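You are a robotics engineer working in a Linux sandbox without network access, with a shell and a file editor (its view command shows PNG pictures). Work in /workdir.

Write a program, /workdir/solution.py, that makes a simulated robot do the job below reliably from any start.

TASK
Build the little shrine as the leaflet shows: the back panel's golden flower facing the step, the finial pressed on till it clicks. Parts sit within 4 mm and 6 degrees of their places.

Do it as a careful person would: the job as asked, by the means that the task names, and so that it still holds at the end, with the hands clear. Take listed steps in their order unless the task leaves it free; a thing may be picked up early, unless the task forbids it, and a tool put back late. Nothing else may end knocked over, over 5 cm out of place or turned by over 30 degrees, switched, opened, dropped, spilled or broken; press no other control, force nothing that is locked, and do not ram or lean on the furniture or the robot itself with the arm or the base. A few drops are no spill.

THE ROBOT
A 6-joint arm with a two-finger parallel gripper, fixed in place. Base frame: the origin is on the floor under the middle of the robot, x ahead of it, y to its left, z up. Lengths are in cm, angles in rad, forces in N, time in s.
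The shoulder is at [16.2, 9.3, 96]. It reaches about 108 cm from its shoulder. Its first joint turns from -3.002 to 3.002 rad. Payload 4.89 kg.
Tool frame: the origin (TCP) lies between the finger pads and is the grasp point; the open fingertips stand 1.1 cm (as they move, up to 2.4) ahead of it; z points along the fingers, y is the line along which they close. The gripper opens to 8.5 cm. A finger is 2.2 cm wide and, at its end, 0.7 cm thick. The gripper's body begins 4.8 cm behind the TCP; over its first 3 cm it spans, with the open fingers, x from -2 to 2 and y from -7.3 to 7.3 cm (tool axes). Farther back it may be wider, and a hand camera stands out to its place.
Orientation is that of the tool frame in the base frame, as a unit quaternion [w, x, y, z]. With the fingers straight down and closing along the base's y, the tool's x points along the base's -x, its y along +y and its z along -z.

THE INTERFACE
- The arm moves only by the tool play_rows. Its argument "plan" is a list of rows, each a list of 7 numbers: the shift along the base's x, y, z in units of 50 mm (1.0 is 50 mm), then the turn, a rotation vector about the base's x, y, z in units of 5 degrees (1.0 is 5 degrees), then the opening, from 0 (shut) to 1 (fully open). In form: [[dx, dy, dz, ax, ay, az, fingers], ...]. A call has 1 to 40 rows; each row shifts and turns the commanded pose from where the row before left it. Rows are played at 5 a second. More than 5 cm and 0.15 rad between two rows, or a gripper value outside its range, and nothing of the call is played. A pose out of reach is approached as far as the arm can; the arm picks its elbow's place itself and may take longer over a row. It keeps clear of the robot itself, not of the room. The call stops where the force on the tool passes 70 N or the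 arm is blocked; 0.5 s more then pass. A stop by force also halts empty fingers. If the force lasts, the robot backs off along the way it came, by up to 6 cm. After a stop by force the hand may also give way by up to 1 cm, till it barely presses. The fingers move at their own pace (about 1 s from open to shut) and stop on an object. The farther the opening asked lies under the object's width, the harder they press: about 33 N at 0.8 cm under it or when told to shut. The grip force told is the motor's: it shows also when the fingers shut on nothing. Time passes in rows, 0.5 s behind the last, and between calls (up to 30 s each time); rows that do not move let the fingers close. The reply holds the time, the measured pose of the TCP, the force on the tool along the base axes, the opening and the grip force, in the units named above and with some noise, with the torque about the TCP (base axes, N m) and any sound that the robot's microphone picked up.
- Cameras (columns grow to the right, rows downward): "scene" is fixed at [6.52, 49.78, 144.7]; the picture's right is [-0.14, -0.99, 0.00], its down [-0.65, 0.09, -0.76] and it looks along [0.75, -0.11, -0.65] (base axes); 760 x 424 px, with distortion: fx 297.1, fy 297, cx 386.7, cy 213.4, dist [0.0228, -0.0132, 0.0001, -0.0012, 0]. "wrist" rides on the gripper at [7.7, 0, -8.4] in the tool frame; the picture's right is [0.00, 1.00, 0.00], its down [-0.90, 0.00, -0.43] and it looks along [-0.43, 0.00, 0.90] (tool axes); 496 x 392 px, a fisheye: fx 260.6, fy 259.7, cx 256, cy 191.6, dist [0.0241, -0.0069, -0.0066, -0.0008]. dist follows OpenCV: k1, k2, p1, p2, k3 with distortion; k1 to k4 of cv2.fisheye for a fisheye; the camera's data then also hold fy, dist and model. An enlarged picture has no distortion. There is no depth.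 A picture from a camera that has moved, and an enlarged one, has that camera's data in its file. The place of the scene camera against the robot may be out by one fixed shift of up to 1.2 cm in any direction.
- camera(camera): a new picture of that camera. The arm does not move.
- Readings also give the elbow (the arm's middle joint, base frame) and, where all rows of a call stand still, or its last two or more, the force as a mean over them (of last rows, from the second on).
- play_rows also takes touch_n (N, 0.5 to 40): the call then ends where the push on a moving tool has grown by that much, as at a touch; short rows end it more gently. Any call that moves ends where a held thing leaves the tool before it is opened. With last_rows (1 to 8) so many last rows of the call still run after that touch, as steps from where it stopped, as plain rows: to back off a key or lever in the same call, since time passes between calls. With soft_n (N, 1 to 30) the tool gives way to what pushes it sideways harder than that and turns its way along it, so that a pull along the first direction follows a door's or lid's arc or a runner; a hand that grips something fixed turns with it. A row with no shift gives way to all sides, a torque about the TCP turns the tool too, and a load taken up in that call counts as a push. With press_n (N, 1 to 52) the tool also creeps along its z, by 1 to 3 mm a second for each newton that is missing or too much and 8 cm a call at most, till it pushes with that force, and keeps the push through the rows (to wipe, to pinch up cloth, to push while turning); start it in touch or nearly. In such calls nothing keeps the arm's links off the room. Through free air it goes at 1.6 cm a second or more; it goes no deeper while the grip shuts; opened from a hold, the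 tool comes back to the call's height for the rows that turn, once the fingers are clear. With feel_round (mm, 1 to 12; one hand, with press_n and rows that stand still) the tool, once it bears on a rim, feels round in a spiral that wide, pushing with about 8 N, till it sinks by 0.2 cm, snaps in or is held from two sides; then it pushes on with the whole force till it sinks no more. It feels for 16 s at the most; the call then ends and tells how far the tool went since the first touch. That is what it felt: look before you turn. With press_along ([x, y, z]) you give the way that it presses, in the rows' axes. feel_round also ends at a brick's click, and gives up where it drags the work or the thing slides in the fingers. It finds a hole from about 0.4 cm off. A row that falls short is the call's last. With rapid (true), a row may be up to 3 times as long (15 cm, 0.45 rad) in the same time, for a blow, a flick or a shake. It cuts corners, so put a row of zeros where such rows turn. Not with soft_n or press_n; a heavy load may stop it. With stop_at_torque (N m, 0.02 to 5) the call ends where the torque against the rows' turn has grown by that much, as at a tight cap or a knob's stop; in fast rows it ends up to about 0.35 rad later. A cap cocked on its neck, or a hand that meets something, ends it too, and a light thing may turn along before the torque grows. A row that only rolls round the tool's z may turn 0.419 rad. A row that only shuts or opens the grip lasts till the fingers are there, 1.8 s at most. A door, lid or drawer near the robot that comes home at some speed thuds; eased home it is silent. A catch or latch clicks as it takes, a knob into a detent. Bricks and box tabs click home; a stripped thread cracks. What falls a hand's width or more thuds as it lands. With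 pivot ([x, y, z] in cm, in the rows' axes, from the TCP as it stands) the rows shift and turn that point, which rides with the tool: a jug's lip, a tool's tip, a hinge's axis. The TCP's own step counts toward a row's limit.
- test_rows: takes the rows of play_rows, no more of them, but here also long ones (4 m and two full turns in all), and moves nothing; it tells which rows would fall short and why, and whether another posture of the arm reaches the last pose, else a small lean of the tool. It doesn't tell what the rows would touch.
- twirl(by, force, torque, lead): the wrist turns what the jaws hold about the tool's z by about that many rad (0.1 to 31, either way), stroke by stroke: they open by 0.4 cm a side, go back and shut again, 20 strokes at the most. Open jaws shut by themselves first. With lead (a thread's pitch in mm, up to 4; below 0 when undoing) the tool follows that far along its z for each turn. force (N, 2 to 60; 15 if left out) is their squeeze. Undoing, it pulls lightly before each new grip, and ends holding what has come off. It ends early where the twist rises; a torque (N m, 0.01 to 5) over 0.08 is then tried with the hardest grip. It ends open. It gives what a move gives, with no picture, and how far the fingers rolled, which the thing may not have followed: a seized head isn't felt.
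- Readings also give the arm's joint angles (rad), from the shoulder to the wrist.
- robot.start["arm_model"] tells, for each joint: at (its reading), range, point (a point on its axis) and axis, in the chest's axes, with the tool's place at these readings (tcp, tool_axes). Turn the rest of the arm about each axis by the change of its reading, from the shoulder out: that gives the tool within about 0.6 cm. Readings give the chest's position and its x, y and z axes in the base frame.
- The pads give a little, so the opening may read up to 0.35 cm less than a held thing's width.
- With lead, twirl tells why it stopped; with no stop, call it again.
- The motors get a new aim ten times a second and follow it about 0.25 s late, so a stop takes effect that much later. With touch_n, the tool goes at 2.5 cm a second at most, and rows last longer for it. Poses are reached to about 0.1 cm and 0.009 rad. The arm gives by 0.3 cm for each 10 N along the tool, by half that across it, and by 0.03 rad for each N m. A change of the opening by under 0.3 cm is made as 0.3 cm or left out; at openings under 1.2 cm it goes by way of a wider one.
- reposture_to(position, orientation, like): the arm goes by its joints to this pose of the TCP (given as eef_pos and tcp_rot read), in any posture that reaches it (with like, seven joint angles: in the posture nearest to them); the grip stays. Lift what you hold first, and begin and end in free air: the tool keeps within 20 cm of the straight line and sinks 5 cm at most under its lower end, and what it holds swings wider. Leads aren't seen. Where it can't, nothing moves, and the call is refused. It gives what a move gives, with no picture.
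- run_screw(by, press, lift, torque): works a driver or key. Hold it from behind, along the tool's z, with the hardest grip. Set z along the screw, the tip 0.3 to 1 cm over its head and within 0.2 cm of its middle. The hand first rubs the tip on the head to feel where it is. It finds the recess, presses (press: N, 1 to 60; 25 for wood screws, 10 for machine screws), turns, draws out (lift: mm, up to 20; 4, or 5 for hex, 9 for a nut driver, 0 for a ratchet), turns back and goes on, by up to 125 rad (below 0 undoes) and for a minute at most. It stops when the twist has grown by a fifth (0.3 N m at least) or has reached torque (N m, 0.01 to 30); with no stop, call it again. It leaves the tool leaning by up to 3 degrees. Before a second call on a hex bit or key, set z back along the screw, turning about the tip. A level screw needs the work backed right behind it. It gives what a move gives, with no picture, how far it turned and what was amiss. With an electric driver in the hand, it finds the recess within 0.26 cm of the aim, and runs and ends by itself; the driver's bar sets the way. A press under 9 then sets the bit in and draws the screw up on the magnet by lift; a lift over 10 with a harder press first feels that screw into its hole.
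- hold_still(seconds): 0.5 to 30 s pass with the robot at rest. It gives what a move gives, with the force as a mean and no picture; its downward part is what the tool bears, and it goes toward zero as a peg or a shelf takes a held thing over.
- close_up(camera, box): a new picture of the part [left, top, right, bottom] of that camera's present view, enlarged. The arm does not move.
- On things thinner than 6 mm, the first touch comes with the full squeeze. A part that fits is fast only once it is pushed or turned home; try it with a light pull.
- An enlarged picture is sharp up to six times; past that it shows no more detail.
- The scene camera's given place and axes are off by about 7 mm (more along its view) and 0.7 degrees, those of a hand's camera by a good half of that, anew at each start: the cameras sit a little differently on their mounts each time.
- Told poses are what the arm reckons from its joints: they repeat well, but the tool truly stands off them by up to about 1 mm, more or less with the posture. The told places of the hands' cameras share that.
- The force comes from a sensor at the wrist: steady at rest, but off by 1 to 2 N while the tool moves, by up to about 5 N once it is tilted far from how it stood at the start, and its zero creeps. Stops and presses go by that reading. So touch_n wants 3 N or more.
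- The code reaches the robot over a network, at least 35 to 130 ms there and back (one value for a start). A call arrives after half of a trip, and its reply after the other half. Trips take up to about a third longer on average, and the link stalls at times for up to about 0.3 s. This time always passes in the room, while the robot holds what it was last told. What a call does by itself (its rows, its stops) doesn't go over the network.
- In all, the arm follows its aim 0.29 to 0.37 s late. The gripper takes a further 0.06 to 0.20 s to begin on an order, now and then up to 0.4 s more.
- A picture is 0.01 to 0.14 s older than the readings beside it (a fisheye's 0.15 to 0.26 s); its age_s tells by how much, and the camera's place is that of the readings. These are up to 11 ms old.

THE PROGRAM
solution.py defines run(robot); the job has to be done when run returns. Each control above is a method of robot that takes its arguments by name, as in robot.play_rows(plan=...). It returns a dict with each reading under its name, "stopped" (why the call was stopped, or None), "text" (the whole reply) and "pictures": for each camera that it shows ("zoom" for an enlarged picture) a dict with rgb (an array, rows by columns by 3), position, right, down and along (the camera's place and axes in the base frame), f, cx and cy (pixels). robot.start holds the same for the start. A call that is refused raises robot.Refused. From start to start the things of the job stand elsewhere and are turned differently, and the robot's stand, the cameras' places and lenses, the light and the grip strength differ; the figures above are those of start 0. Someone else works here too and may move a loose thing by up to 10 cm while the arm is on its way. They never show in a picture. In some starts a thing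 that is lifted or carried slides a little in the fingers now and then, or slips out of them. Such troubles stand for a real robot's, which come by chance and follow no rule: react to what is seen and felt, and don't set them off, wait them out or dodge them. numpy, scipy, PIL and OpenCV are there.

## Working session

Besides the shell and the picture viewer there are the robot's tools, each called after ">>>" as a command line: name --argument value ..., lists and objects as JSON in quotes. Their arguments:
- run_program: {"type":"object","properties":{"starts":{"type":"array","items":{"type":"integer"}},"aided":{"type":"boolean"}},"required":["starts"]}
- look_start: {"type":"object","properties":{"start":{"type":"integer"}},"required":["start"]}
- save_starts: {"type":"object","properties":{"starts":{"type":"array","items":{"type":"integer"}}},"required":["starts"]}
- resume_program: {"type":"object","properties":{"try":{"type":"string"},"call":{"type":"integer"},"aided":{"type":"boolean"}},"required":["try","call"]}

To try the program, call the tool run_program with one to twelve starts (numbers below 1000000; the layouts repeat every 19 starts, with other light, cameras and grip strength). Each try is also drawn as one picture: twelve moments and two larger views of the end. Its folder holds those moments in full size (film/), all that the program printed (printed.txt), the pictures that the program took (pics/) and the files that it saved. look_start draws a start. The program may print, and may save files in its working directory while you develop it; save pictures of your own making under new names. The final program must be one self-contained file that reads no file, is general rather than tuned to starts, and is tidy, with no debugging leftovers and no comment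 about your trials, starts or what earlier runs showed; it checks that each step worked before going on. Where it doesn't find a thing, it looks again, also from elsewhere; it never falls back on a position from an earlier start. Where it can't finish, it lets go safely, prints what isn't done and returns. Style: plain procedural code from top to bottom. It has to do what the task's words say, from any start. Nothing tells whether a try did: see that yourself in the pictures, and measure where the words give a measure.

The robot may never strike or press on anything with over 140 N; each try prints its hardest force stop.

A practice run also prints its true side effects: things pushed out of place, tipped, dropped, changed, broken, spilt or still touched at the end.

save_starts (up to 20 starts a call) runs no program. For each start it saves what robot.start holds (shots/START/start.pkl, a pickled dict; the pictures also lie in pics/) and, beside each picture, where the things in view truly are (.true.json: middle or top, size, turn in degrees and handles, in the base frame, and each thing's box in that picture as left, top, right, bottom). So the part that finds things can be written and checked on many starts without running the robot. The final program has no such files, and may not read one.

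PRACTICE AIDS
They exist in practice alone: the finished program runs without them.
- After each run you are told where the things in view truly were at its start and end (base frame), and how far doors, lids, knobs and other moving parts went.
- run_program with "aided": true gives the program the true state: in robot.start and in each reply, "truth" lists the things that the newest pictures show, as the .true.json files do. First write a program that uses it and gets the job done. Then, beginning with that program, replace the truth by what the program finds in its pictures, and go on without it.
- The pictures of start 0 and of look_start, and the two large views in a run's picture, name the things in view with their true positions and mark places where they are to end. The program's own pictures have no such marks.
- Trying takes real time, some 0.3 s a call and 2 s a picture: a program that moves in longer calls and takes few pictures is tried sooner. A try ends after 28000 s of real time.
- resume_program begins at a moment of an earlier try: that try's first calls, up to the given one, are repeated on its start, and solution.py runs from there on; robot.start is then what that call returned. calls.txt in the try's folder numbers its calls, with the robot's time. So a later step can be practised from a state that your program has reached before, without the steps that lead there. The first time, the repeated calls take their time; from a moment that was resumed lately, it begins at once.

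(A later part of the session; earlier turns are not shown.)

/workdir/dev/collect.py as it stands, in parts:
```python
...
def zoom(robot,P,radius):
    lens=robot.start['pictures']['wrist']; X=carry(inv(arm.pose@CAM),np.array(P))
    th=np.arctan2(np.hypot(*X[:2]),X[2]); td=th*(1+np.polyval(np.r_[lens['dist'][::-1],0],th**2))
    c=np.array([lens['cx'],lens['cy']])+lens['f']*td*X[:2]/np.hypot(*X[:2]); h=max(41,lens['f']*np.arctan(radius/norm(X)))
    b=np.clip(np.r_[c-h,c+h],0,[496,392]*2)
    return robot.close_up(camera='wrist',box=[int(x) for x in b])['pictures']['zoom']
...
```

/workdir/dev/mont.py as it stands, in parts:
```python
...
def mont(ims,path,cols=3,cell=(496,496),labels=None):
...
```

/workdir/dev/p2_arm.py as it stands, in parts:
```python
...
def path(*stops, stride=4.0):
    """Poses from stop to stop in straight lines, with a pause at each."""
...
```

```bash
cd /workdir && ls runs/035_start5009/pics | head -100 | tr '\n' ' '; echo; cat dev/recal.py | head -40; cat dev/mont.py; cat dev/fall.py
```

```text
000_scene.json 000_scene.png 000_wrist.json 000_wrist.png 002_zoom.json 002_zoom.png 003_zoom.json 003_zoom.png 005_zoom.json 005_zoom.png 008_zoom.json 008_zoom.png 011_zoom.json 011_zoom.png 013_zoom.json 013_zoom.png 016_zoom.json 016_zoom.png 018_zoom.json 018_zoom.png 021_zoom.json 021_zoom.png 022_zoom.json 022_zoom.png 023_zoom.json 023_zoom.png 024_zoom.json 024_zoom.png 025_zoom.json 025_zoom.png 027_zoom.json 027_zoom.png 028_zoom.json 028_zoom.png 029_zoom.json 029_zoom.png 030_zoom.json 030_zoom.png 031_zoom.json 031_zoom.png 032_zoom.json 032_zoom.png 033_zoom.json 033_zoom.png 034_zoom.json 034_zoom.png 037_zoom.json 037_zoom.png 038_zoom.json 038_zoom.png 039_zoom.json 039_zoom.png 040_zoom.json 040_zoom.png 041_zoom.json 041_zoom.png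 044_zoom.json 044_zoom.png 045_zoom.json 045_zoom.png 046_zoom.json 046_zoom.png 048_zoom.json 048_zoom.png 049_zoom.json 049_zoom.png 052_zoom.json 052_zoom.png 065_zoom.json 065_zoom.png 068_zoom.json 068_zoom.png 071_zoom.json 071_zoom.png 073_zoom.json 073_zoom.png 076_zoom.json 076_zoom.png 078_zoom.json 078_zoom.png 081_zoom.json 081_zoom.png 083_zoom.json 083_zoom.png 086_zoom.json 086_zoom.png 088_zoom.json 088_zoom.png 091_zoom.json 091_zoom.png 093_zoom.json 093_zoom.png 096_zoom.json 096_zoom.png 098_zoom.json 098_zoom.png 101_zoom.json 101_zoom.png 103_zoom.json 103_zoom.png 
exec(open('/workdir/dev/off.py').read()); exec(open('/workdir/dev/p4_job.py').read())
import json,os,re
from PIL import Image
def pic(f):
    j=json.load(open(f[:-3]+'json')); j['rgb']=np.array(Image.open(f).convert('RGB')); return j
def recal(d,verbose=True,first=0):
    global look_at
    F=sorted(glob.glob(d+'/pics/*zoom.png')); w=pic(d+'/pics/000_wrist.png')
    camera.place=PLACE if 'PLACE' in globals() else None
    P=[pic(f) for f in F[:30]]
    idx=[i for i in range(1,len(P)) if norm(np.subtract(P[i]['position'],P[i-1]['position']))>1][first:first+5]
    m=re.search(r'calibrate \w+ \((\S+) (\S+) \S+\|\S+ \S+ (\S+)\) (.*)',open(d+'/log.txt').read())
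    V=[make_view(P[i],8.5) for i in idx]; it=iter(V); look_at=lambda *a:next(it)
    camera.error=np.eye(4); things.clear()
    pl=Thing('plinth',shift(float(m[1]),float(m[2]),77)@turn(z=float(m[3])*DEG))
    return V,pl
PLACE=views('030_start100')[0]; PLACE=inv(PLACE.tool)@PLACE.told
import sys,pickle,numpy as np
from PIL import Image,ImageDraw
def mont(ims,path,cols=3,cell=(496,496),labels=None):
    rows=(len(ims)+cols-1)//cols
    W=Image.new('RGB',(cols*cell[0],rows*cell[1]))
    for i,im in enumerate(ims):
        im=Image.fromarray(np.ascontiguousarray(im).astype(np.uint8)) if isinstance(im,np.ndarray) else im.copy()
        s=min(cell[0]/im.width,cell[1]/im.height)
        if abs(s-1)>0.01: im=im.resize((int(im.width*s),int(im.height*s)),Image.LANCZOS)
        if labels: ImageDraw.Draw(im).text((3,3),str(labels[i]),fill=(0,255,255))
        W.paste(im,((i%cols)*cell[0],(i//cols)*cell[1]))
    W.save(path)
exec(open('/workdir/dev/off.py').read()); exec(open('/workdir/dev/p4_job.py').read())
import os
def cases(pattern):
    for d in sorted(glob.glob('/workdir/runs/'+pattern)):
        V=[v for v in views(os.path.basename(d)) if v.what=='fallen']
        for a,b in zip(V[::2],V[1::2]): yield os.path.basename(d),a,b
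def redo(a,b):
    global look_at,take_view
    camera.error=a.error; things[:]=[Thing(*t[:2]) for t in a.things]
    for k,t in zip(things,a.things): k.placed=t[2]
    if a.found is not None: things.pop()
    it=iter((a,b)); look_at=lambda *x:next(it); take_view=lambda *x:b; arm.width=a.width
    n=list(things); t0=time.time(); find_fallen(a.kind,a.at,a.goal)
    if things[-1] in n: return 'None %.0fs'%(time.time()-t0)
    t=things[-1]; m=middle_of(t.shape,t.pose); tr=min(a.truth,key=lambda k:norm(m-k['centre']),default=None)
    return 'q %.2f lean %.0f err %s tilt %s %.0fs'%(t.quality,lean_of(t.pose)/DEG,tr and (tr['centre']-m).round(2),tr and tr['tilt'],time.time()-t0)
```

```bash
cd /workdir && cat dev/p1_shapes.py dev/p2_arm.py dev/p3_vision.py
```

```text
"""Build the little shrine: back panel, rails, pillars, roof, tier, dome, finial.

Every part is found by fitting its edges to enlarged pictures of the hand camera, whose
mount is first calibrated on the plinth. Lengths are in cm; poses are 4x4 matrices.
"""
from contextlib import suppress
from functools import lru_cache
from itertools import product
from types import SimpleNamespace

import cv2
import numpy as np
from numpy.linalg import inv, norm
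from scipy.spatial.transform import Rotation

DEG = np.pi / 180
TABLE_Z = 74.0
TRAY_Z = TABLE_Z + 0.5
PLINTH_Z = TABLE_Z + 3.0


class Unfinished(Exception):
    """The job cannot be carried on."""


class Slipped(Exception):
    """The held part has left the fingers."""


# ---------------------------------------------------------------- poses

def shift(x=0.0, y=0.0, z=0.0):
    T = np.eye(4)
    T[:3, 3] = x, y, z
    return T


def turn(x=0.0, y=0.0, z=0.0):
    T = np.eye(4)
    T[:3, :3] = Rotation.from_rotvec([x, y, z]).as_matrix()
    return T


def from_six(d):
    return shift(*d[:3]) @ turn(*d[3:])


def to_six(T):
    return np.r_[T[:3, 3], Rotation.from_matrix(T[:3, :3]).as_rotvec()]


def carry(T, points):
    return points @ T[:3, :3].T + T[:3, 3]


def yaw_of(T):
    return np.arctan2(-T[0, 1], T[1, 1])


def lean_of(T):
    return np.arccos(np.clip(T[2, 2], -1, 1))


def wrap(angle, period=2 * np.pi):
    return (angle + period / 2) % period - period / 2


def hand_turn(heading, tilt):
    """Fingers down, leaning by tilt towards the heading; the camera trails the heading."""
    return turn(z=heading) @ turn(y=np.pi - tilt)


# ---------------------------------------------------------------- the parts
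# boxes: (x, y, half x, half y, z from, z to); lathe: (z, radius), with the indices of the
# profile's soft bends in "smooth"; rings: (x, y, z, radius); loops: painted or cut outlines.
# A part's origin is the middle of its foot, the plinth's the middle of its top.

def oblong(x, y, hx, hy, z=0.0):
    return [(x - hx, y - hy, z), (x + hx, y - hy, z), (x + hx, y + hy, z), (x - hx, y + hy, z)]


def border(y, hx, middle, hz, width):
    return [[(-a, y, middle - b), (a, y, middle - b), (a, y, middle + b), (-a, y, middle + b)]
            for a, b in ((hx, hz), (hx - width, hz - width))]


def petal(angle):
    c, s = np.cos(angle), np.sin(angle)
    return [(r * c - w * s, -0.3, 5.53 + r * s + w * c)
            for r, w in ((1.03, 0), (2.1, 0.465), (3.35, 0), (2.1, -0.465))]


def diamond(x, y):
    return [(x - 0.505, y, 3.1), (x, y, 4.24), (x + 0.505, y, 3.1), (x, y, 1.96)]


CORNERS = [(7.2, 5.2), (-7.2, 5.2), (7.2, -5.2), (-7.2, -5.2)]
SHAPES = {
    "plinth": dict(
        boxes=[(0, 0, 9.5, 7.49, -1.5, 0), (0, 0, 10.05, 8.05, -2.85, -1.5), (0, -8.96, 3.5, 0.91, -2.9, -2.2)],
        rings=[(x, y, 0, 0.61) for x, y in CORNERS],
        loops=[oblong(0, 5.2, 5.55, 0.32), oblong(7.2, 0, 0.32, 3.54), oblong(-7.2, 0, 0.32, 3.54)]),
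    "panel": dict(
        boxes=[(0, 0, 5.49, 0.295, 0.12, 9.78)], loops=[oblong(0, 0, 5.49, 0.295, 0.38)],
        paint=dict(loops=border(-0.3, 5.115, 5.5, 3.965, 0.185) + [petal(k * 30 * DEG) for k in range(12)])),
    "rail": dict(
        boxes=[(0, 0, 3.49, 0.295, 0.12, 4.78)], loops=[oblong(0, 0, 3.49, 0.295, 0.38)],
        paint=dict(loops=[k for y in (-0.3, 0.3) for k in border(y, 3.38, 3.1, 1.6, 0.18)]
                   + [diamond(k * 1.155, y) for y in (-0.3, 0.3) for k in range(-2, 3)])),
    "pillar": dict(
        lathe=[(0, 0.45), (0.3, 0.6), (1.199, 0.6), (1.2, 1.105), (2.0, 1.105), (2.4, 0.76), (2.88, 0.96),
               (3.4, 0.81), (8.5, 0.81), (9.0, 0.96), (9.5, 0.76), (10.1, 1.105), (10.7, 1.105),
               (10.701, 0.49), (11.66, 0.49), (12.5, 0.08)],
        smooth=(1, 6, 7, 8, 9, 11, 14),
        rings=[(0, 0, z + dz, 0.84) for z in (3.7, 6.0, 8.21) for dz in (-0.08, 0.08)]),
    "roof": dict(
        boxes=[(0, 0, 9.2, 7.19, 0, 0.8), (0, 0, 5.18, 3.96, 0.8, 1.4), (0, 0, 2.8, 2.8, 1.4, 3.3),
               (0, 0, 0.6, 0.6, 3.3, 4.15)],
        rings=[(x, y, 0.8, 0.56) for x, y in CORNERS]),
    "tier": dict(
        boxes=[(0, 0, 2.3, 2.3, 0, 1.3), (0, 0, 2.1, 2.1, 1.3, 1.9)], loops=[oblong(0, 0, 0.65, 0.65)],
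        lathe=[(1.9, 0.5), (2.7, 0.5), (2.9, 0.36)], smooth=(1,)),
    "dome": dict(
        lathe=[(0, 1.94), (0.45, 2.07), (1.15, 2.06), (1.95, 1.72), (2.52, 0.7), (2.6, 0.3),
               (3.25, 0.3), (3.4, 0.2)],
        smooth=(1, 2, 3, 4, 6), rings=[(0, 0, 0, 0.55)]),
    "finial": dict(
        lathe=[(0, 0.89), (0.98, 0.79), (1.1, 0.92), (2.05, 0.955), (2.56, 0.4), (2.86, 0.555), (3.6, 0.11)]),
}


def is_inside(shape, P, margin=-0.01):
    """Which of the points (in the shape's frame) lie in the shape grown by the margin."""
    x, y, z = P[..., 0], P[..., 1], P[..., 2]
    hit = np.zeros(x.shape, bool)
    for bx, by, hx, hy, z0, z1 in shape.get("boxes", ()):
        hit |= ((abs(x - bx) < hx + margin) & (abs(y - by) < hy + margin)
                & (z > z0 - margin) & (z < z1 + margin))
    if "lathe" in shape:
        zs, radii = np.array(shape["lathe"]).T
        hit |= (np.hypot(x, y) < np.interp(z, zs, radii) + margin) & (z > zs[0] - margin) & (z < zs[-1] + margin)
    return hit


def is_hidden(shape, P, eye, margin):
    """From which of the points the shape blocks the way to the eye (all in the shape's frame)."""
    way = eye - P + 1e-9

    def crossing(x, y, hx, hy, z0, z1):
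        a = (np.array([x - hx, y - hy, z0]) - margin - P) / way
        b = (np.array([x + hx, y + hy, z1]) + margin - P) / way
        return np.minimum(a, b).max(1).clip(min=0), np.maximum(a, b).min(1).clip(max=1)

    hidden = np.zeros(len(P), bool)
    for box in shape.get("boxes", ()):
        hidden |= np.less(*crossing(*box))
    if "lathe" in shape:
        zs, radii = np.array(shape["lathe"]).T
        enter, leave = crossing(0, 0, radii.max(), radii.max(), zs[0], zs[-1])
        near = enter < leave
        steps = enter[near, None] + np.outer((leave - enter)[near], np.linspace(0.1, 1, 20) ** 2)
        hidden[near] |= is_inside(shape, P[near, None] + steps[..., None] * way[near, None], margin).any(1)
    return hidden


def line_marks(a, b, gap):
    a, b = np.array(a, float), np.array(b, float)
    length = norm(b - a)
    n = max(1, round(length / gap))
    return np.c_[a + np.outer((np.arange(n) + 0.5) / n, b - a), np.tile((b - a) / length, (n, 1))]


def ring_marks(x, y, z, radius, gap):
    a = np.linspace(0, 2 * np.pi, max(8, int(2 * np.pi * radius / gap)), endpoint=False)
    return np.c_[x + radius * np.cos(a), y + radius * np.sin(a), z + 0 * a, -np.sin(a), np.cos(a), 0 * a]


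def fixed_marks(shape, gap):
    """Points, each with its direction, on the edges that do not depend on the viewpoint."""
    known = shape.setdefault("marks", {})
    if gap not in known:
        loops, marks = list(shape.get("loops", ())), []
        for x, y, hx, hy, z0, z1 in shape.get("boxes", ()):
            loops += [oblong(x, y, hx, hy, z0), oblong(x, y, hx, hy, z1)]
            marks += [line_marks(a, b, gap) for a, b in zip(*loops[-2:])]
        marks += [line_marks(a, b, gap) for k in loops for a, b in zip(k, k[1:] + k[:1])]
        marks += [ring_marks(*k, gap) for k in shape.get("rings", ())]
        marks += [ring_marks(0, 0, z, r, gap) for i, (z, r) in enumerate(shape.get("lathe", ()))
                  if i not in shape.get("smooth", ())]
        known[gap] = np.vstack(marks)
    return known[gap]


def skin(shape):
    """Points on all of the shape's edges and bulges."""
    if "skin" not in shape:
        rings = [ring_marks(0, 0, z, r, 0.5) for z, r in shape.get("lathe", ())]
        shape["skin"] = np.vstack([fixed_marks(shape, 0.5), *rings, np.zeros(6)])[:, :3]
    return shape["skin"]


def middle_of(shape, T):
    return carry(T, (skin(shape).min(0) + skin(shape).max(0)) / 2)


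def size_of(shape):
    return norm(np.ptp(skin(shape), axis=0)) / 2


def bottom_of(shape, T):
    return carry(T, skin(shape))[:, 2].min()


def resting(shape, R, point):
    """The pose of the shape, turned so, with its middle over the point and its bottom at that height."""
    return shift(*point - np.r_[middle_of(shape, R)[:2], bottom_of(shape, R)]) @ R


def level_frame(shape, T):
    """The frame with level axes at the shape's middle, as the shape sees it."""
    return inv(T) @ shift(*middle_of(shape, T))


def overlap(a, A, b, B, margin):
    """Whether two shapes come closer to each other than the margin."""
    return norm((A - B)[:3, 3]) < 34 and (is_inside(a, carry(inv(A) @ B, skin(b)), margin).any()
                                          or is_inside(b, carry(inv(B) @ A, skin(a)), margin).any())


def outline_marks(shape, eye, gap):
    """The same for the outline of a turned shape, as it shows from the eye."""
    profile, marks, limits = shape.get("lathe", ()), [], []
    away, bearing = max(np.hypot(*eye[:2]), 1e-6), np.arctan2(eye[1], eye[0])
    for (z0, r0), (z1, r1) in zip(profile, profile[1:]):
        limits.append((r0 + (r1 - r0) / (z1 - z0) * (eye[2] - z0)) / away)
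        if abs(limits[-1]) < 1 and z1 - z0 > 0.05:
            for a in bearing + np.arccos(limits[-1]) * np.array([-1, 1]):
                c, s = np.cos(a), np.sin(a)
                marks.append(line_marks((r0 * c, r0 * s, z0), (r1 * c, r1 * s, z1), gap))
    for i in shape.get("smooth", ()):
        ring = ring_marks(0, 0, *profile[i], gap)
        facing = np.cos(np.arctan2(ring[:, 1], ring[:, 0]) - bearing)
        marks.append(ring[(facing > limits[i - 1]) != (facing > limits[i])])
    return marks


# ---------------------------------------------------------------- the arm

BASE_AXIS = np.array([6.0, 0.0, 96.0])
UPPER_ARM, FOREARM, SIDE_OFFSET, WRIST_LINK, HAND_LENGTH = 42.5, 39.2, 13.4, 10.0, 24.2
FULL_OPENING = 8.5

arm = SimpleNamespace(robot=None, pose=None, aim=None, width=None, opening=1.0, held_width=0.0, heard="")


def reachable(T, spare=0.15):
    """Whether the arm gets the tool to this pose with some cm of its stretch to spare."""
    x, z = T[:3, 0], T[:3, 2]
    wrist = T[:3, 3] - HAND_LENGTH * z - BASE_AXIS
    away = np.hypot(*wrist[:2])
    if away < 25:
        return False
    swing = np.arctan2(wrist[1], wrist[0]) - np.arcsin(SIDE_OFFSET / away)
    side = np.array([-np.sin(swing), np.cos(swing), 0])
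    link = np.cross(z, side)
    if norm(link) < 0.35:
        return False
    link /= norm(link)
    stretch = norm(wrist - WRIST_LINK * link - SIDE_OFFSET * side)
    roll = np.arctan2(np.cross(-link, x) @ z, -link @ x)
    return 19 < stretch < UPPER_ARM + FOREARM - spare and abs(roll) < 2.95 and abs(yaw_of(T) - swing) < np.pi


def within_reach(T):
    """The pose, drawn towards the middle of the arm's range as far as that is needed."""
    way = T[:2, 3] - BASE_AXIS[:2]
    way *= 60 / norm(way) - 1
    for share in np.linspace(0, 1, 60):
        if reachable(shift(*share * way) @ T, 0.5):
            return shift(*share * way) @ T
    return T


def read(reply):
    w, x, y, z = reply["tcp_rot"]
    arm.pose = shift(*reply["eef_pos"]) @ turn(*Rotation.from_quat([x, y, z, w]).as_rotvec())
    arm.width = reply["gripper_width"]
    arm.heard += str(reply.get("heard", ""))
    return reply


def between(A, B, stride):
    """Poses along the straight way from A to B; the heading never passes the wrist's stop."""
    a, b = yaw_of(A), yaw_of(B)
    start = turn(z=-a) @ shift(*-A[:3, 3]) @ A
    lean = to_six(turn(z=-b) @ shift(*-B[:3, 3]) @ B @ inv(start))[3:]
    way = B[:3, 3] - A[:3, 3]
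    n = int(np.ceil(max(1, norm(way) / stride - 1e-6, (abs(b - a) + norm(lean)) / 0.14)))
    return [shift(*A[:3, 3] + way * s) @ turn(z=a + (b - a) * s) @ turn(*lean * s) @ start
            for s in np.arange(1, n + 1) / n]


def play(poses, **options):
    """Lead the tool through the poses; says whether it got to the last one."""
    for first in range(0, len(poses), 40):
        rows = []
        for T in poses[first:first + 40]:
            change = np.r_[(T - arm.aim)[:3, 3] / 5, to_six(T @ inv(arm.aim))[3:] / (5 * DEG), arm.opening]
            rows.append(change.tolist())
            arm.aim = T
        reply = read(arm.robot.play_rows(plan=rows, **options))
        miss = to_six(inv(arm.aim) @ arm.pose)
        short = reply["stopped"] or norm(miss[:3]) > 0.4 or norm(miss[3:]) > 2 * DEG
        if short:
            arm.aim = arm.pose
        if arm.held_width and (arm.width < arm.held_width - 0.4 or "left the tool" in str(reply["stopped"])):
            raise Slipped
        if short:
            return False
    return True


def path(*stops, stride=4.0):
    """Poses from stop to stop in straight lines, with a pause at each."""
    poses, last = [], arm.aim
    for T in stops:
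        if not np.allclose(last, T):
            poses += between(last, T, stride) + [T, T]
        last = T
    return poses


def go(*stops, stride=4.0, **options):
    return play(path(*stops, stride=stride), **options)


def settle(T, point=np.zeros(3)):
    """Nudge the tool till it stands at the pose, and above all this point of it where the pose puts it."""
    for _ in range(4):
        twist = to_six(T @ inv(arm.pose))[3:]
        twist *= norm(twist) > 0.45 * DEG
        miss = carry(T, point) - carry(arm.pose, point) - np.cross(twist, arm.pose[:3, :3] @ point)
        if not twist.any() and abs(miss @ T[:3, :3]).max() < 0.06:
            break
        go(shift(*arm.aim[:3, 3] + miss) @ turn(*twist) @ shift(*-arm.aim[:3, 3]) @ arm.aim)


def grip(width):
    arm.opening = float(np.clip(width / FULL_OPENING, 0, 1))
    play([arm.aim] * 3)


def tip_length(width):
    """How far the fingertips stand ahead of the TCP at this opening."""
    return 1.1 + 5.36 * (np.sqrt(1 - ((width / 2 - 0.5) / 5.715) ** 2) - 0.754)


@lru_cache
def hand_shape(width, with_camera=False):
    """The hand as boxes in the tool frame: body, the block on its back, camera, pads and finger links."""
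    tip, half = tip_length(width), width / 2
    boxes = [(0, 0, 2.0, 4.2, -10, -4.8), (0, 0, 3.8, 3.8, -16, -9.5), (-4.3, 0, 1.2, 1.7, -12.5, -8.4)]
    if with_camera:
        boxes.append((7.0, 0, 3.4, 1.8, -12, -7.5))
    for s in (-1, 1):
        boxes += [(0, s * (half + 0.35), 1.1, 0.35, tip - 3.8, tip),
                  (0, s * (half + 1.0), 0.8, 0.4, tip - 3.8, tip - 0.5),
                  (0, s * (half + 1.5), 1.5, 1.5, tip - 6.0, tip - 3.3),
                  (0, s * (4.0 + half * 0.1), 1.9, 2.6 + half * 0.1, -8.5, -4.0)]
    return dict(boxes=boxes)


# ---------------------------------------------------------------- seeing

DIRECTIONS = 12

camera = SimpleNamespace(lens=None, place=None, error=np.eye(4))


def told_pose(picture):
    axes = np.c_[picture["right"], picture["down"], picture["along"]]
    return shift(*picture["position"]) @ turn(*Rotation.from_matrix(axes).as_rotvec())


def make_view(picture, width):
    told = told_pose(picture)
    tool = told @ inv(camera.place)
    tone = cv2.GaussianBlur(np.log(picture["rgb"].astype(np.float32) + 25), (0, 0), 0.7)
    return SimpleNamespace(rgb=picture["rgb"], tone=tone, f=picture["f"], middle=(picture["cx"], picture["cy"]),
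                           told=told, tool=tool, hand=(hand_shape(round(width, 1)), tool),
                           unexplained=np.ones(tone.shape[:2], np.float32))


def take_view(point, radius):
    """An enlarged picture of the hand camera that takes in this much round the point."""
    lens = camera.lens
    P = carry(inv(arm.pose @ camera.place @ camera.error), np.array(point))
    angle = np.arctan2(np.hypot(*P[:2]), P[2])
    bent = angle * np.polyval([*lens["dist"][::-1], 1], angle ** 2)
    height, width = lens["rgb"].shape[:2]
    half = np.clip(lens["f"] * np.arctan(radius / norm(P)), 41, height / 2)
    middle = np.array([lens["cx"], lens["cy"]]) + lens["f"] * bent * P[:2] / (np.hypot(*P[:2]) + 1e-9)
    middle = np.clip(middle, half, np.array([width, height]) - half)
    box = [int(k) for k in (*(middle - half), *(middle + half))]
    return make_view(arm.robot.close_up(camera="wrist", box=box)["pictures"]["zoom"], arm.width)


def coloured(view, colour):
    r, g, b = cv2.GaussianBlur(view.rgb.astype(np.float32), (0, 0), 0.7).transpose(2, 0, 1)
    mask = (g > 1.08 * r + 2) & (g > b) if colour == "green" else (r > 2.1 * g + 8) & (r > 2 * b)
    return mask.astype(np.uint8)


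def only_near(view, colour, reach):
    """The view with its edges wiped out wherever the colour is not within reach (pixels)."""
    far = cv2.distanceTransform(1 - coloured(view, colour), cv2.DIST_L2, 3)
    keep = np.clip(2 - far / float(reach), 0, 1)[..., None]
    tone = keep * view.tone + (1 - keep) * cv2.GaussianBlur(view.tone, (0, 0), 8)
    return SimpleNamespace(**{**vars(view), "tone": tone})


def project(view, P, error=None):
    Q = carry(inv(view.told @ (camera.error if error is None else error)), P)
    return Q[..., :2] / np.maximum(Q[..., 2:], 0.1) * view.f + view.middle


def pixels_per_cm(view, T):
    return view.f / norm(T[:3, 3] - view.told[:3, 3])


def seen_marks(view, shape, T, gap, others=(), lowest=-np.inf):
    """The shape's edge points that the view should show, with their pixels and their normals there."""
    eye = (view.told @ camera.error)[:3, 3]
    own_eye = carry(inv(T), eye)
    marks = np.vstack([fixed_marks(shape, gap), *outline_marks(shape, own_eye, gap)])
    if "paint" in shape and abs(own_eye[1]) > 0.2 * norm(own_eye):
        marks = np.vstack([marks, fixed_marks(shape["paint"], gap)])
    marks = marks[(marks[:, 2] > lowest) & (marks[:, 2] < shape.get("highest", np.inf))]
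    marks = marks[~is_hidden(shape, marks[:, :3], own_eye, -0.012)]
    for other, place in (view.hand, *others):
        back = inv(place)
        marks = marks[~is_hidden(other, carry(back @ T, marks[:, :3]), carry(back, eye), 0.06)]
    at = project(view, carry(T, marks[:, :3]))
    along = project(view, carry(T, marks[:, :3] + 0.01 * marks[:, 3:])) - at
    length = norm(along, axis=1)
    keep = ((at > 4).all(1) & (at < np.array(view.tone.shape[1::-1]) - 5).all(1)
            & (length > 0.002 * pixels_per_cm(view, T)))
    return marks[keep, :3], at[keep], along[keep, ::-1] / length[keep, None] * [-1, 1]


def discount(view, shapes):
    """Mark the edges that these shapes account for, so that nothing else is fitted to them."""
    for shape, T in shapes:
        for u, v in seen_marks(view, shape, T, 0.125, [k for k in shapes if k[1] is not T])[1]:
            cv2.circle(view.unexplained, (round(u), round(v)), 2, 0, -1)


def rarity(normal):
    """Weights that keep many parallel edge points from outvoting the few across them."""
    doubled = (normal @ [1, 1j]) ** 2
    alike = np.exp(4 * (np.outer(doubled, doubled.conj()).real - 1)).sum(1)
    return alike ** -0.7 / np.sum(alike ** -0.7)


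def find_edges(view, at, normal, reach):
    """For each pixel the way along its normal to the likeliest edge, and how clear that edge is."""
    steps = np.arange(-reach - 1, reach + 1.1, 0.5)
    tone = 0
    for side in (-1.5, 0, 1.5):
        Q = at[:, None] + steps[:, None] * normal[:, None] + side * normal[:, None, ::-1] * [1, -1]
        tone = tone + cv2.remap(view.tone, Q.astype(np.float32), None, cv2.INTER_LINEAR,
                                borderMode=cv2.BORDER_REPLICATE) / 3
    slope, steps = norm(tone[:, 2:] - tone[:, :-2], axis=2), steps[2:-2]
    a, b, c = slope[:, :-2], slope[:, 1:-1], slope[:, 2:]
    merit = ((b >= a) & (b > c)) * np.sqrt(b) * np.exp(-0.85 * (steps / reach) ** 2)
    best = np.arange(len(at)), merit.argmax(1)
    a, b, c = a[best], b[best], c[best]
    way = steps[best[1]] + 0.5 * np.clip(0.5 * (a - c) / np.minimum(a - 2 * b + c, -1e-9), -1, 1)
    u, v = at.round().astype(int).T
    return way, np.clip((b - 0.02) / 0.06, 0, 1) * (merit[best] > 0) * view.unexplained[v, u]


def match(view, shape, T, reach, others=(), lowest=-np.inf):
    """Pair the shape's edge points with the picture's edges within reach (cm)."""
    scale = pixels_per_cm(view, T)
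    gap = float(2 ** np.round(np.log2(5 / scale)))
    P, at, normal = seen_marks(view, shape, T, gap, others, lowest)
    way, clear = find_edges(view, at, normal, max(2.5, round(reach * scale))) if len(P) else np.zeros((2, 0))
    slack, share = max(0.9, 0.035 * scale), rarity(normal) * len(P) / (len(P) + 5)
    return SimpleNamespace(view=view, P=P, at=at + way[:, None] * normal, normal=normal,
                           weight=30 * share * clear / slack ** 2, spread=np.full(len(P), slack + 0.5 * reach * scale),
                           quality=share @ (clear * np.exp(-0.5 * (way / slack) ** 2)))


def adjust(pairings, prior, d, doubt, rounds=3, about=np.eye(4)):
    """Robust least squares for d: the pose's change from the prior and, if d is longer, the camera's error."""
    def misses(d):
        T, error = prior @ about @ from_six(d[:6]) @ inv(about), from_six(d[6:]) if len(d) > 6 else None
        return np.concatenate([((project(k.view, carry(T, k.P), error) - k.at) * k.normal).sum(1) for k in pairings])

    weight, spread = np.concatenate([(k.weight, k.spread) for k in pairings], axis=1)
    stiff = np.diag(1 / np.square(doubt))
    for left in range(rounds, 0, -1):
        now = misses(d)
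        slopes = np.array([misses(d + 1e-4 * axis) - now for axis in np.eye(len(d))]) / 1e-4
        pull = slopes * weight / (1 + (now / (spread * 1.5 ** max(0, left - 3))) ** 2) ** 2
        d = d - np.linalg.solve(pull @ slopes.T + stiff, pull @ now + stiff @ d)
    return d


def fit(view, shape, T, doubt, others=(), lowest=-np.inf, reach=0.25, prior=None, about=None, also=()):
    """Refine a pose on the edges of the view (and of those also given), within the doubt of the prior.
    The doubt is given per axis of a frame that rides with the shape (about; else a level one).

    Returns the pose and the share of the shape's edges that the picture confirms."""
    prior = T if prior is None else prior
    about = level_frame(shape, prior) if about is None else about
    d = to_six(inv(prior @ about) @ T @ about)
    for share in (1, 1, 0.6, 0.3, 0.1):
        pairings = [match(k, shape, T, reach * share, others, lowest) for k in (view, *also)]
        d = adjust(pairings, prior, d, doubt, about=about)
        T = prior @ about @ from_six(d) @ inv(about)
    return T, np.mean([match(k, shape, T, 0, others, lowest).quality for k in (view, *also)])


def edge_maps(view, slack):
    """Per direction, how clearly an edge lies within the slack (pixels), less the clutter round it."""
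    gx, gy = (cv2.Sobel(view.tone, cv2.CV_32F, *k) / 8 for k in ((1, 0), (0, 1)))
    xx, xy, yy = (gx * gx).sum(2), (gx * gy).sum(2), (gy * gy).sum(2)
    maps, size = [], 2 * int(slack) + 1
    for angle in np.arange(DIRECTIONS) * np.pi / DIRECTIONS:
        c, s = float(np.cos(angle)), float(np.sin(angle))
        across = np.sqrt(abs(c * c * xx + 2 * c * s * xy + s * s * yy))
        along = np.sqrt(abs(s * s * xx - 2 * c * s * xy + c * c * yy))
        edge = np.clip((across - 1.5 * along - 0.01) / 0.06, 0, 1) * view.unexplained
        edge = cv2.GaussianBlur(cv2.dilate(edge, np.ones((size, size))), (0, 0), 0.5 * slack)
        maps.append(np.pad((edge - 0.8 * cv2.GaussianBlur(edge, (0, 0), 4 * slack + 3))[1:-1, 1:-1], 1))
    return np.array(maps)


def scan(view, shape, poses, shifts, step, others=(), lowest=-np.inf):
    """Try each pose with each of the shifts; returns every pose at its best shift, the likeliest first."""
    maps = edge_maps(view, max(1, 0.6 * step * pixels_per_cm(view, poses[0])))
    height, width = maps.shape[1:]
    back = inv(view.told @ camera.error)
    moves = (shifts @ back[:3, :3].T).astype(np.float32)
    found = []
    for T in poses:
        P, _, normal = seen_marks(view, shape, T, 0.25, others, lowest)
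        if len(P) < 12:
            continue
        some = np.linspace(0, len(P) - 1, min(len(P), 150)).astype(int)
        Q = carry(back @ T, P[some]).astype(np.float32)
        layer = np.round(np.arctan2(normal[some, 1], normal[some, 0]) / np.pi * DIRECTIONS).astype(int) % DIRECTIONS
        zoom = np.float32(view.f) / np.maximum(Q[:, 2] + moves[:, 2:], np.float32(0.1))
        u = ((Q[:, 0] + moves[:, :1]) * zoom + np.float32(view.middle[0] + 0.5)).clip(0, width - 1).astype(int)
        v = ((Q[:, 1] + moves[:, 1:2]) * zoom + np.float32(view.middle[1] + 0.5)).clip(0, height - 1).astype(int)
        scores = maps[layer, v, u] @ rarity(normal[some]) * len(some) / (len(some) + 15)
        found.append((scores.max(), shift(*shifts[scores.argmax()]) @ T))
    return [T for _, T in sorted(found, key=lambda k: -k[0])]


def grid(half, step, axes=np.eye(3)[:2]):
    """Shifts over a square in the plane of the two axes."""
    line = np.arange(-int(half / step + 1e-6), int(half / step + 1e-6) + 1) * step
    return np.stack(np.meshgrid(line, line), -1).reshape(-1, 2) @ axes
```

```bash
cd /workdir && python -c "
import sys; sys.path.insert(0,'dev')
from mont import *
d='runs/035_start5009/pics/'
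n=['052','065','068','071','073','076']
mont([Image.open(d+k+'_zoom.png').convert('RGB') for k in n],'/tmp/a.png',3,labels=n)
"; cat dev/off.py
```

```text
import sys,pickle,time,glob,types
sys.path.insert(0,'/workdir/dev')
from mont import mont
for f in ('p1_shapes','p2_arm','p3_vision'): exec(open(f'/workdir/dev/{f}.py').read())
np.set_printoptions(precision=3,suppress=True,linewidth=170)
NAMES=dict(plinth='shrine plinth',pillar='shrine pillar',rail='green side rail',panel='painted back panel',roof='shrine roof',tier='square tower tier',dome='ribbed tower dome',finial='small tower finial')
def tp(T,k,i=0):
    t=T[NAMES[k]][i]; P=shift(t['centre'][0],t['centre'][1],t['foot_top_z'][0])@turn(z=t['yaw']*DEG)
    return P@shift(0,.9,3) if k=='plinth' else P
def load(path):
    out,T=pickle.load(open(path,'rb'))
    camera.place=inv(out[0]['tool'])@told_pose(out[0]['pic']); camera.error=np.eye(4)
    return [make_view(o['pic'],o['width']) for o in out],T
def draw(view,items,k=1,gap=.15):
    im=cv2.resize(view.rgb,None,fx=k,fy=k,interpolation=cv2.INTER_CUBIC)
    for it in items:
        P,at,n=seen_marks(view,SHAPES[it[0]],it[1],gap,*it[2:])
        for u,v in (at+.5)*k-.5: cv2.circle(im,(int(round(u*16)),int(round(v*16))),9,(0,255,255),-1,cv2.LINE_AA,4)
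    return im
RUNS=sorted(glob.glob('/workdir/runs/00[56]_start*/out.pkl'))
def cal(V,P,verbose=False):
    S=SHAPES['plinth']; prs=[]; qs=[]
    for v in V:
        c=scan(v,S,[P@turn(z=a*DEG) for a in (-2,0,2,178,180,182)],grid(2,.2),.3)
        r=[fit(v,S,k,[1,1,.7,.01,.01,.1],reach=.3) for k in c[:4]]
        k,q=max(r,key=lambda x:x[1]); qs.append([round(float(x[1]),2) for x in r])
        prs.append(match(v,S,k,0))
    P=shift(*k[:2,3],77)@turn(z=yaw_of(k))
    d=adjust(prs,P,np.zeros(12),[2,2,.03,.002,.002,.1,.5,.5,.5,.01,.01,.01],14)
    camera.error=from_six(d[6:]); P=P@from_six(d[:6])
    if verbose: print(qs,d[6:9],d[9:]/DEG,[round(float(match(v,S,P,0).quality),2) for v in V])
    return P
from scipy.spatial import cKDTree
def fitdims(build,par,obs,its=(.2,.12,.08,.05,.03,.03),prior=.1):
    """obs: list of dict(view,T,doubt,error,others,lowest); per-observation pose + shared dims"""
    keys=list(par); x=np.array([par[k] for k in keys],float); x0=x.copy()
    for o in obs: o['d']=np.zeros(6)
    for reach in its:
        S=build(*x); H=np.diag(np.full(len(x),1/prior**2)); g=H@(x-x0); back=[]; hits=[]
        SS=[build(*(x+.003*e)) for e in np.eye(len(x))]
        for o in obs:
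            camera.error=o['error']; v=o['view']; T=o['T']@from_six(o['d'])
            k=match(v,S,T,reach,o.get('others',()),o.get('lowest',-np.inf)); hits.append(k.quality)
            eye=carry(inv(T),(v.told@camera.error)[:3,3])
            def res(S,d):
                F=np.vstack([fixed_marks(S,.03),*outline_marks(S,eye,.03)]); j=cKDTree(F[:,:3]).query(k.P)[1]
                Q=F[j,:3]+((k.P-F[j,:3])*F[j,3:]).sum(1)[:,None]*F[j,3:]
                return ((project(v,carry(o['T']@from_six(d),Q))-k.at)*k.normal).sum(1)
            r=res(S,o['d']); A=np.array([res(S,o['d']+1e-4*e)-r for e in np.eye(6)])/1e-4
            B=np.clip(np.array([res(s,o['d'])-r for s in SS])/.003,-300,300)
            w=k.weight/(1+(r/k.spread)**2)**2; st=np.diag(1/np.square(o['doubt']))
            AA=np.linalg.inv(A*w@A.T+st); AB=A*w@B.T; ga=A*w@r+st@o['d']
            H+=B*w@B.T-AB.T@AA@AB; g+=B*w@r-AB.T@AA@ga; back.append((AA,AB,ga))
        dx=-np.linalg.solve(H,g); x+=dx
        for o,(AA,AB,ga) in zip(obs,back): o['d']-=AA@(ga+AB@dx)
    sd=np.sqrt(np.diag(np.linalg.inv(H)))
    print(' '.join(f'{k}={v:.3f}({s:.3f})' for k,v,s in zip(keys,x,sd)),'hits',np.mean(hits).round(2))
    return x
def views(run):
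    d=sorted(glob.glob('/workdir/runs/'+run))[-1]; out=[]
    for k in pickle.load(open(d+'/views.pkl','rb')):
        v=SimpleNamespace(**k); v.tone=cv2.GaussianBlur(np.log(v.rgb.astype(np.float32)+25),(0,0),.7); v.unexplained=np.ones(v.tone.shape[:2],np.float32); v.hand=(hand_shape(round(v.width,1)),v.tool); out.append(v)
    return out
```

View /tmp/a.png

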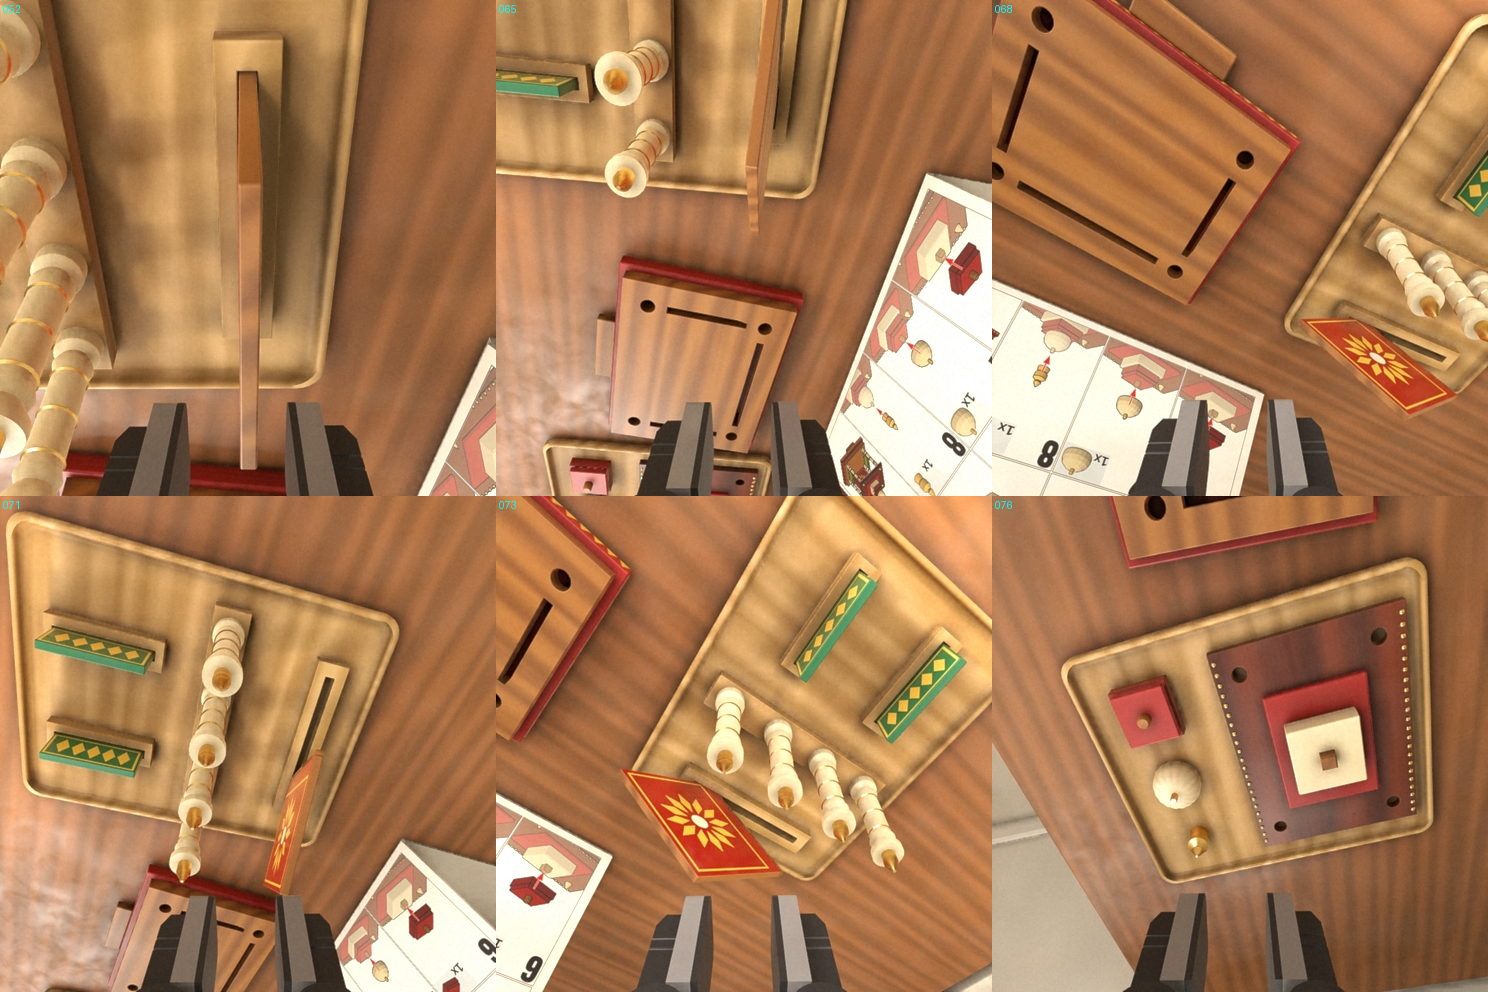

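```bash
cd /workdir && python -c "
import sys,glob; sys.path.insert(0,'dev')
from mont import *
F=sorted(glob.glob('runs/035_start5006/pics/*zoom.png'))[-5:]
F=[F[0],F[2]]+[sorted(glob.glob('runs/035_start%d/pics/*zoom.png'%k))[-5] for k in (5001,5010)]
print(F)
mont([Image.open(k).convert('RGB') for k in F],'/tmp/a.png',4,cell=(400,400),labels=[k[9:] for k in F])
"; cat dev/debug.py
```

```text
['runs/035_start5006/pics/285_zoom.png', 'runs/035_start5006/pics/287_zoom.png', 'runs/035_start5001/pics/282_zoom.png', 'runs/035_start5010/pics/288_zoom.png']


# ---- debug
import pickle, traceback, time, sys
np.set_printoptions(precision=2, suppress=True, linewidth=170)
LOG = open('log.txt', 'w'); SHOTS = []; VIEWS = []
def log(*a):
    print('[%5.1f]' % (arm.reply['time'] if arm.reply else 0), *a, file=LOG, flush=True)
def six(T): 
    d = to_six(T); return '(%.2f %.2f %.2f|%.1f %.1f %.1f)' % (*d[:3], *d[3:] / DEG)
def overlay(view, items, label):
    im = view.rgb.copy()
    for shape, T, others in items:
        P, at, n = seen_marks(view, shape, T, float(2 ** np.round(np.log2(7 / pixels_per_cm(view, T)))), others)
        for u, v in at: cv2.circle(im, (int(round(u * 16)), int(round(v * 16))), 9, (0, 255, 255), -1, cv2.LINE_AA, 4)
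    cv2.putText(im, '%d %s' % (len(SHOTS), label), (4, 16), 0, .55, (255, 255, 255), 2)
    cv2.imwrite('o%03d.jpg' % len(SHOTS), im[..., ::-1], [1, 92]); SHOTS.append(label)
    return len(SHOTS) - 1
def keep(view, **k):
    VIEWS.append(dict(rgb=view.rgb, f=view.f, middle=view.middle, told=view.told, tool=view.tool, width=arm.width, error=camera.error,
        things=[(t.kind, t.pose, t.placed) for t in things], load=(load.thing.kind, load.hold) if load.thing else None, shot=len(SHOTS) - 1, **k))
RECENT = []; LAST = [None]; GOAL = []
def wrapf(name):
    def deco(g):
        f = globals()[name]; globals()[name] = lambda *a, **k: g(f, *a, **k)
    return deco
arm.reply = None
@wrapf('read')
def _(f, r): arm.reply = r; return f(r)
@wrapf('take_view')
def _(f, *a): LAST[0] = f(*a); RECENT[:] = RECENT[-3:] + [LAST[0]]; return LAST[0]
@wrapf('play')
def _(f, poses, **k):
    ok = f(poses, **k)
    if poses and not ok and k.get('touch_n') not in (3, 4, 6): log('   play', k, ok, 'miss', six(inv(poses[-1]) @ arm.pose), 'F', np.array(arm.reply['contact_force']), np.array(arm.reply['wrist_torque']), str(arm.reply['stopped'])[8:44], [l for l in arm.reply if 'sound' in l or 'reach' in l] or '', arm.reply.get('sound', ''),
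        'REL ' + six(inv(GOAL[0].pose @ GOAL[1]) @ arm.pose @ load.hold) if load.thing and GOAL else '')
    elif 'sound' in arm.reply['text']: log('   sound', arm.reply['text'][-150:])
    return ok
@wrapf('settle')
def _(f, T, point=np.zeros(3)):
    t = arm.reply['time']; f(T, point)
    if load.thing: log('   settle', (carry(T, point) - carry(arm.pose, point)) @ T[:3, :3], to_six(inv(T) @ arm.pose)[3:] / DEG, '%.1fs' % (arm.reply['time'] - t))
@wrapf('grip')
def _(f, w):
    f(w)
    if not w: log('   grip', w, arm.width, arm.reply['grip_force'], 'F', np.array(arm.reply['contact_force']))
@wrapf('best_fit')
def _(f, view, thing, span, *a):
    T, q = f(view, thing, span, *a)
    if things and thing in things:
        n = overlay(view, [(thing.shape, T, others_than(thing, view))], '%s %.2f' % (thing.kind, q)); keep(view, what='fit', kind=thing.kind, T=T, before=thing.pose)
        log('  #%d fit' % n, thing.kind, 'q %.2f' % q, six(inv(thing.pose) @ T))
    return T, q
@wrapf('fit_hold')
def _(f, *a):
    h = load.hold; f(*a); v = LAST[0]; q = match(v, load.thing.shape, v.tool @ load.hold, 0, [(k.shape, k.pose) for k in things]).quality
    n = overlay(v, [(load.thing.shape, v.tool @ load.hold, ())], 'hold %.2f' % q); keep(v, what='hold', kind=load.thing.kind, T=v.tool @ load.hold, before=v.tool @ h, first=load.first_hold)
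    log('  #%d hold' % n, np.round(q, 2), six(inv(h) @ load.hold), arm.width, true_of(load.thing.kind, v.tool @ load.hold)); return q
def true_of(kind, T):
    c = [t for t in TRUTH if kind in t['name'] and 'tray' not in t['name']]
    if not c: return ''
    m = carry(T, np.array([0, 0, dict(panel=4.9, rail=2.4, pillar=6.25, roof=2.15, tier=1.45, dome=1.7, finial=1.8)[kind]])); t = min(c, key=lambda t: norm(m - t['centre']))
    return 'true-est %s tilt %s/%.0f' % ((t['centre'] - m) @ turn(z=yaw_of(arm.pose))[:3, :3], t.get('tilt'), lean_of(T) / DEG)
FITS = []
@wrapf('fit')
def _(f, *a, **k): FITS[:] = FITS[-9:] + [f(*a, **k)]; return FITS[-1]
@wrapf('is_seated')
def _(f, t):
    T = t.pose; FITS.clear(); ok = f(t); v = LAST[0]
    B = max(FITS[:-1] or [(T, 0)], key=lambda k: k[1]); r = FITS[-1][1] if FITS else 0
    n = overlay(v, [(t.shape, B[0], others_than(t, v))], 'seated %s' % ok); keep(v, what='seated', kind=t.kind, T=T)
    log('  #%d seated' % n, t.kind, ok, '%.2f %.2f' % (B[1], r), six(inv(T) @ B[0]), 'NOTE' if not ok or B[1] < max(.6, r + .02) else ''); return ok
@wrapf('put_down')
def _(f, p): log('NOTE put_down', six(p)); return f(p)
def true_pose(kind, T):
    c = [t for t in TRUTH if kind in t['name'] and 'tray' not in t['name']]
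    if not c: return ''
    m = middle_of(SHAPES[kind], T); t = min(c, key=lambda t: norm(m - t['centre']))
    return 'true-est %s tilt %s' % (t['centre'] - m, t.get('tilt'))
@wrapf('find_fallen')
def _(f, kind, middle, goal):
    n = list(things); t0 = time.process_time(); RECENT.clear(); f(kind, middle, goal); t = things[-1] if things[-1] not in n else None
    for v in RECENT[:2]: k = overlay(v, [(t.shape, t.pose, ())] if t else [], 'fallen'); keep(v, what='fallen', kind=kind, at=middle, goal=goal, found=t and t.pose, truth=[x for x in TRUTH if kind in x['name']])
    log('NOTE #%d fallen' % k, kind, t and 'q %.2f at %s lean %.0f bottom %.2f %s' % (t.quality, carry(inv(placed('plinth').pose), middle_of(t.shape, t.pose)).round(1), lean_of(t.pose) / DEG, bottom_of(t.shape, t.pose), true_pose(kind, t.pose)), '%.0fs' % (time.process_time() - t0))
def hand_of(T): return 'yaw %.0f tilt %.0f' % (yaw_of(T) / DEG, 180 - lean_of(T) / DEG) + ('u' if T[2, 0] > 0 else 'd')
@wrapf('plan_rescue')
def _(f, t):
    r = f(t); log('NOTE rescue', r and 'w %.1f %s -> %s lean %.0f' % (r[2], hand_of(r[0] @ r[1]), hand_of(r[3] @ r[1]), lean_of(r[3]) / DEG)); return r
@wrapf('lower_onto')
def _(f, g, d):
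    ok = f(g, d); r = inv(g) @ arm.pose @ load.hold; log('   lowered', ok, six(r), 'NOTE' if not ok or abs(r[2, 3]) > .2 else ''); return ok
@wrapf('calibrate')
def _(f, p): ok = f(p); log('calibrate', ok, six(p.pose), six(camera.error)); return ok
@wrapf('survey')
def _(f, *a):
    f(*a); n = overlay(LAST[0], [(t.shape, t.pose, ()) for t in things], 'survey'); keep(LAST[0], what='survey', at=a[0])
    log('#%d survey' % n, ' '.join('%s%.0f(%.0f,%.0f)' % (t.kind[:3], 100 * t.quality, *t.pose[:2, 3]) for t in things if not t.placed))
@wrapf('detect')
def _(f, v, kind, middle, half):
    r = f(v, kind, middle, half); LAST[0] = v
    if kind == 'plinth': log('plinth', [round(t.quality, 2) for t in r])
    for t in r:
        if TRUTH and not any(kind in k['name'] and 'tray' not in k['name'] and norm(t.pose[:2, 3] - k['centre'][:2]) < 1.5 for k in TRUTH): log('NOTE false', kind, '%.2f' % t.quality, t.pose[:2, 3])
    return r
@wrapf('plan_hold')
def _(f, t, g):
    r = f(t, g)
    if t.fallen or not r or sys._getframe(2).f_code.co_name == 'bring_home': log('plan', t.kind, r and (hand_of(r[0] @ r[1]) + ' -> ' + hand_of(g @ r[3] @ r[1])), 'NOTE' * t.fallen); return r
@wrapf('run')
def _(f, robot):
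    try: f(robot)
    except Exception: log(traceback.format_exc()[-1500:]); print('EXC')
    log('end', time.process_time()); pickle.dump(VIEWS, open('views.pkl', 'wb'))
TRUTH = []; NCALL = [0]; CHECK = []
class Counted:
    def __init__(s, r): s.r = r; s.start = r.start; s.Refused = r.Refused
    def __getattr__(s, n):
        def g(**k):
            NCALL[0] += 1; r = getattr(s.r, n)(**k)
            if 'truth' in r: TRUTH[:] = r['truth']
            if r.get('heard'): log('   HEARD', r['heard'], k.get('press_n', ''), 'call', NCALL[0])
            if r.get('stopped') and 'as much as was asked' not in r['stopped']: log('   STOPPED', r['stopped'][:150], r['eef_pos'], 'call', NCALL[0])
            return r
        return g
def checkpoint(tag, **k):
    log('CHECK', len(CHECK), tag, 'call', NCALL[0])
    CHECK.append(pickle.dumps(dict(call=NCALL[0], things=[(t.kind, t.pose, t.placed, t.fallen) for t in things], load=(load.thing.kind, load.hold) if load.thing else None,
        origin=load.origin, cam=vars(camera), aim=arm.aim, pose=arm.pose, width=arm.width, opening=arm.opening, **k)))
    open('check%d.pkl' % (len(CHECK) - 1), 'wb').write(CHECK[-1])
def restore(robot, path):
    c = pickle.load(open('/workdir/runs/' + path, 'rb')); arm.robot = Counted(robot); NCALL[0] = c['call']
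    things[:] = [Thing(*t[:2]) for t in c['things']]; [vars(k).update(placed=t[2], fallen=len(t) > 3 and t[3]) for k, t in zip(things, c['things'])]; vars(camera).update(c['cam']); arm.aim, arm.pose, arm.width, arm.opening = c['aim'], c['pose'], c['width'], c['opening']
    arm.reply = dict(time=0)
    if c['load']: load.thing, load.hold, load.first_hold, load.origin = Thing(c['load'][0], np.eye(4)), c['load'][1], c['load'][1], c['origin']; arm.held_width = arm.width
    return c
@wrapf('place')
def _(f, support, seat): GOAL[:] = support, seat; checkpoint('place ' + load.thing.kind, seat=seat, support=support.kind); return f(support, seat)
@wrapf('build')
def _(f, kind, *a): checkpoint('build ' + kind); return f(kind, *a)
@wrapf('run')
def _(f, robot): f(Counted(robot))
```

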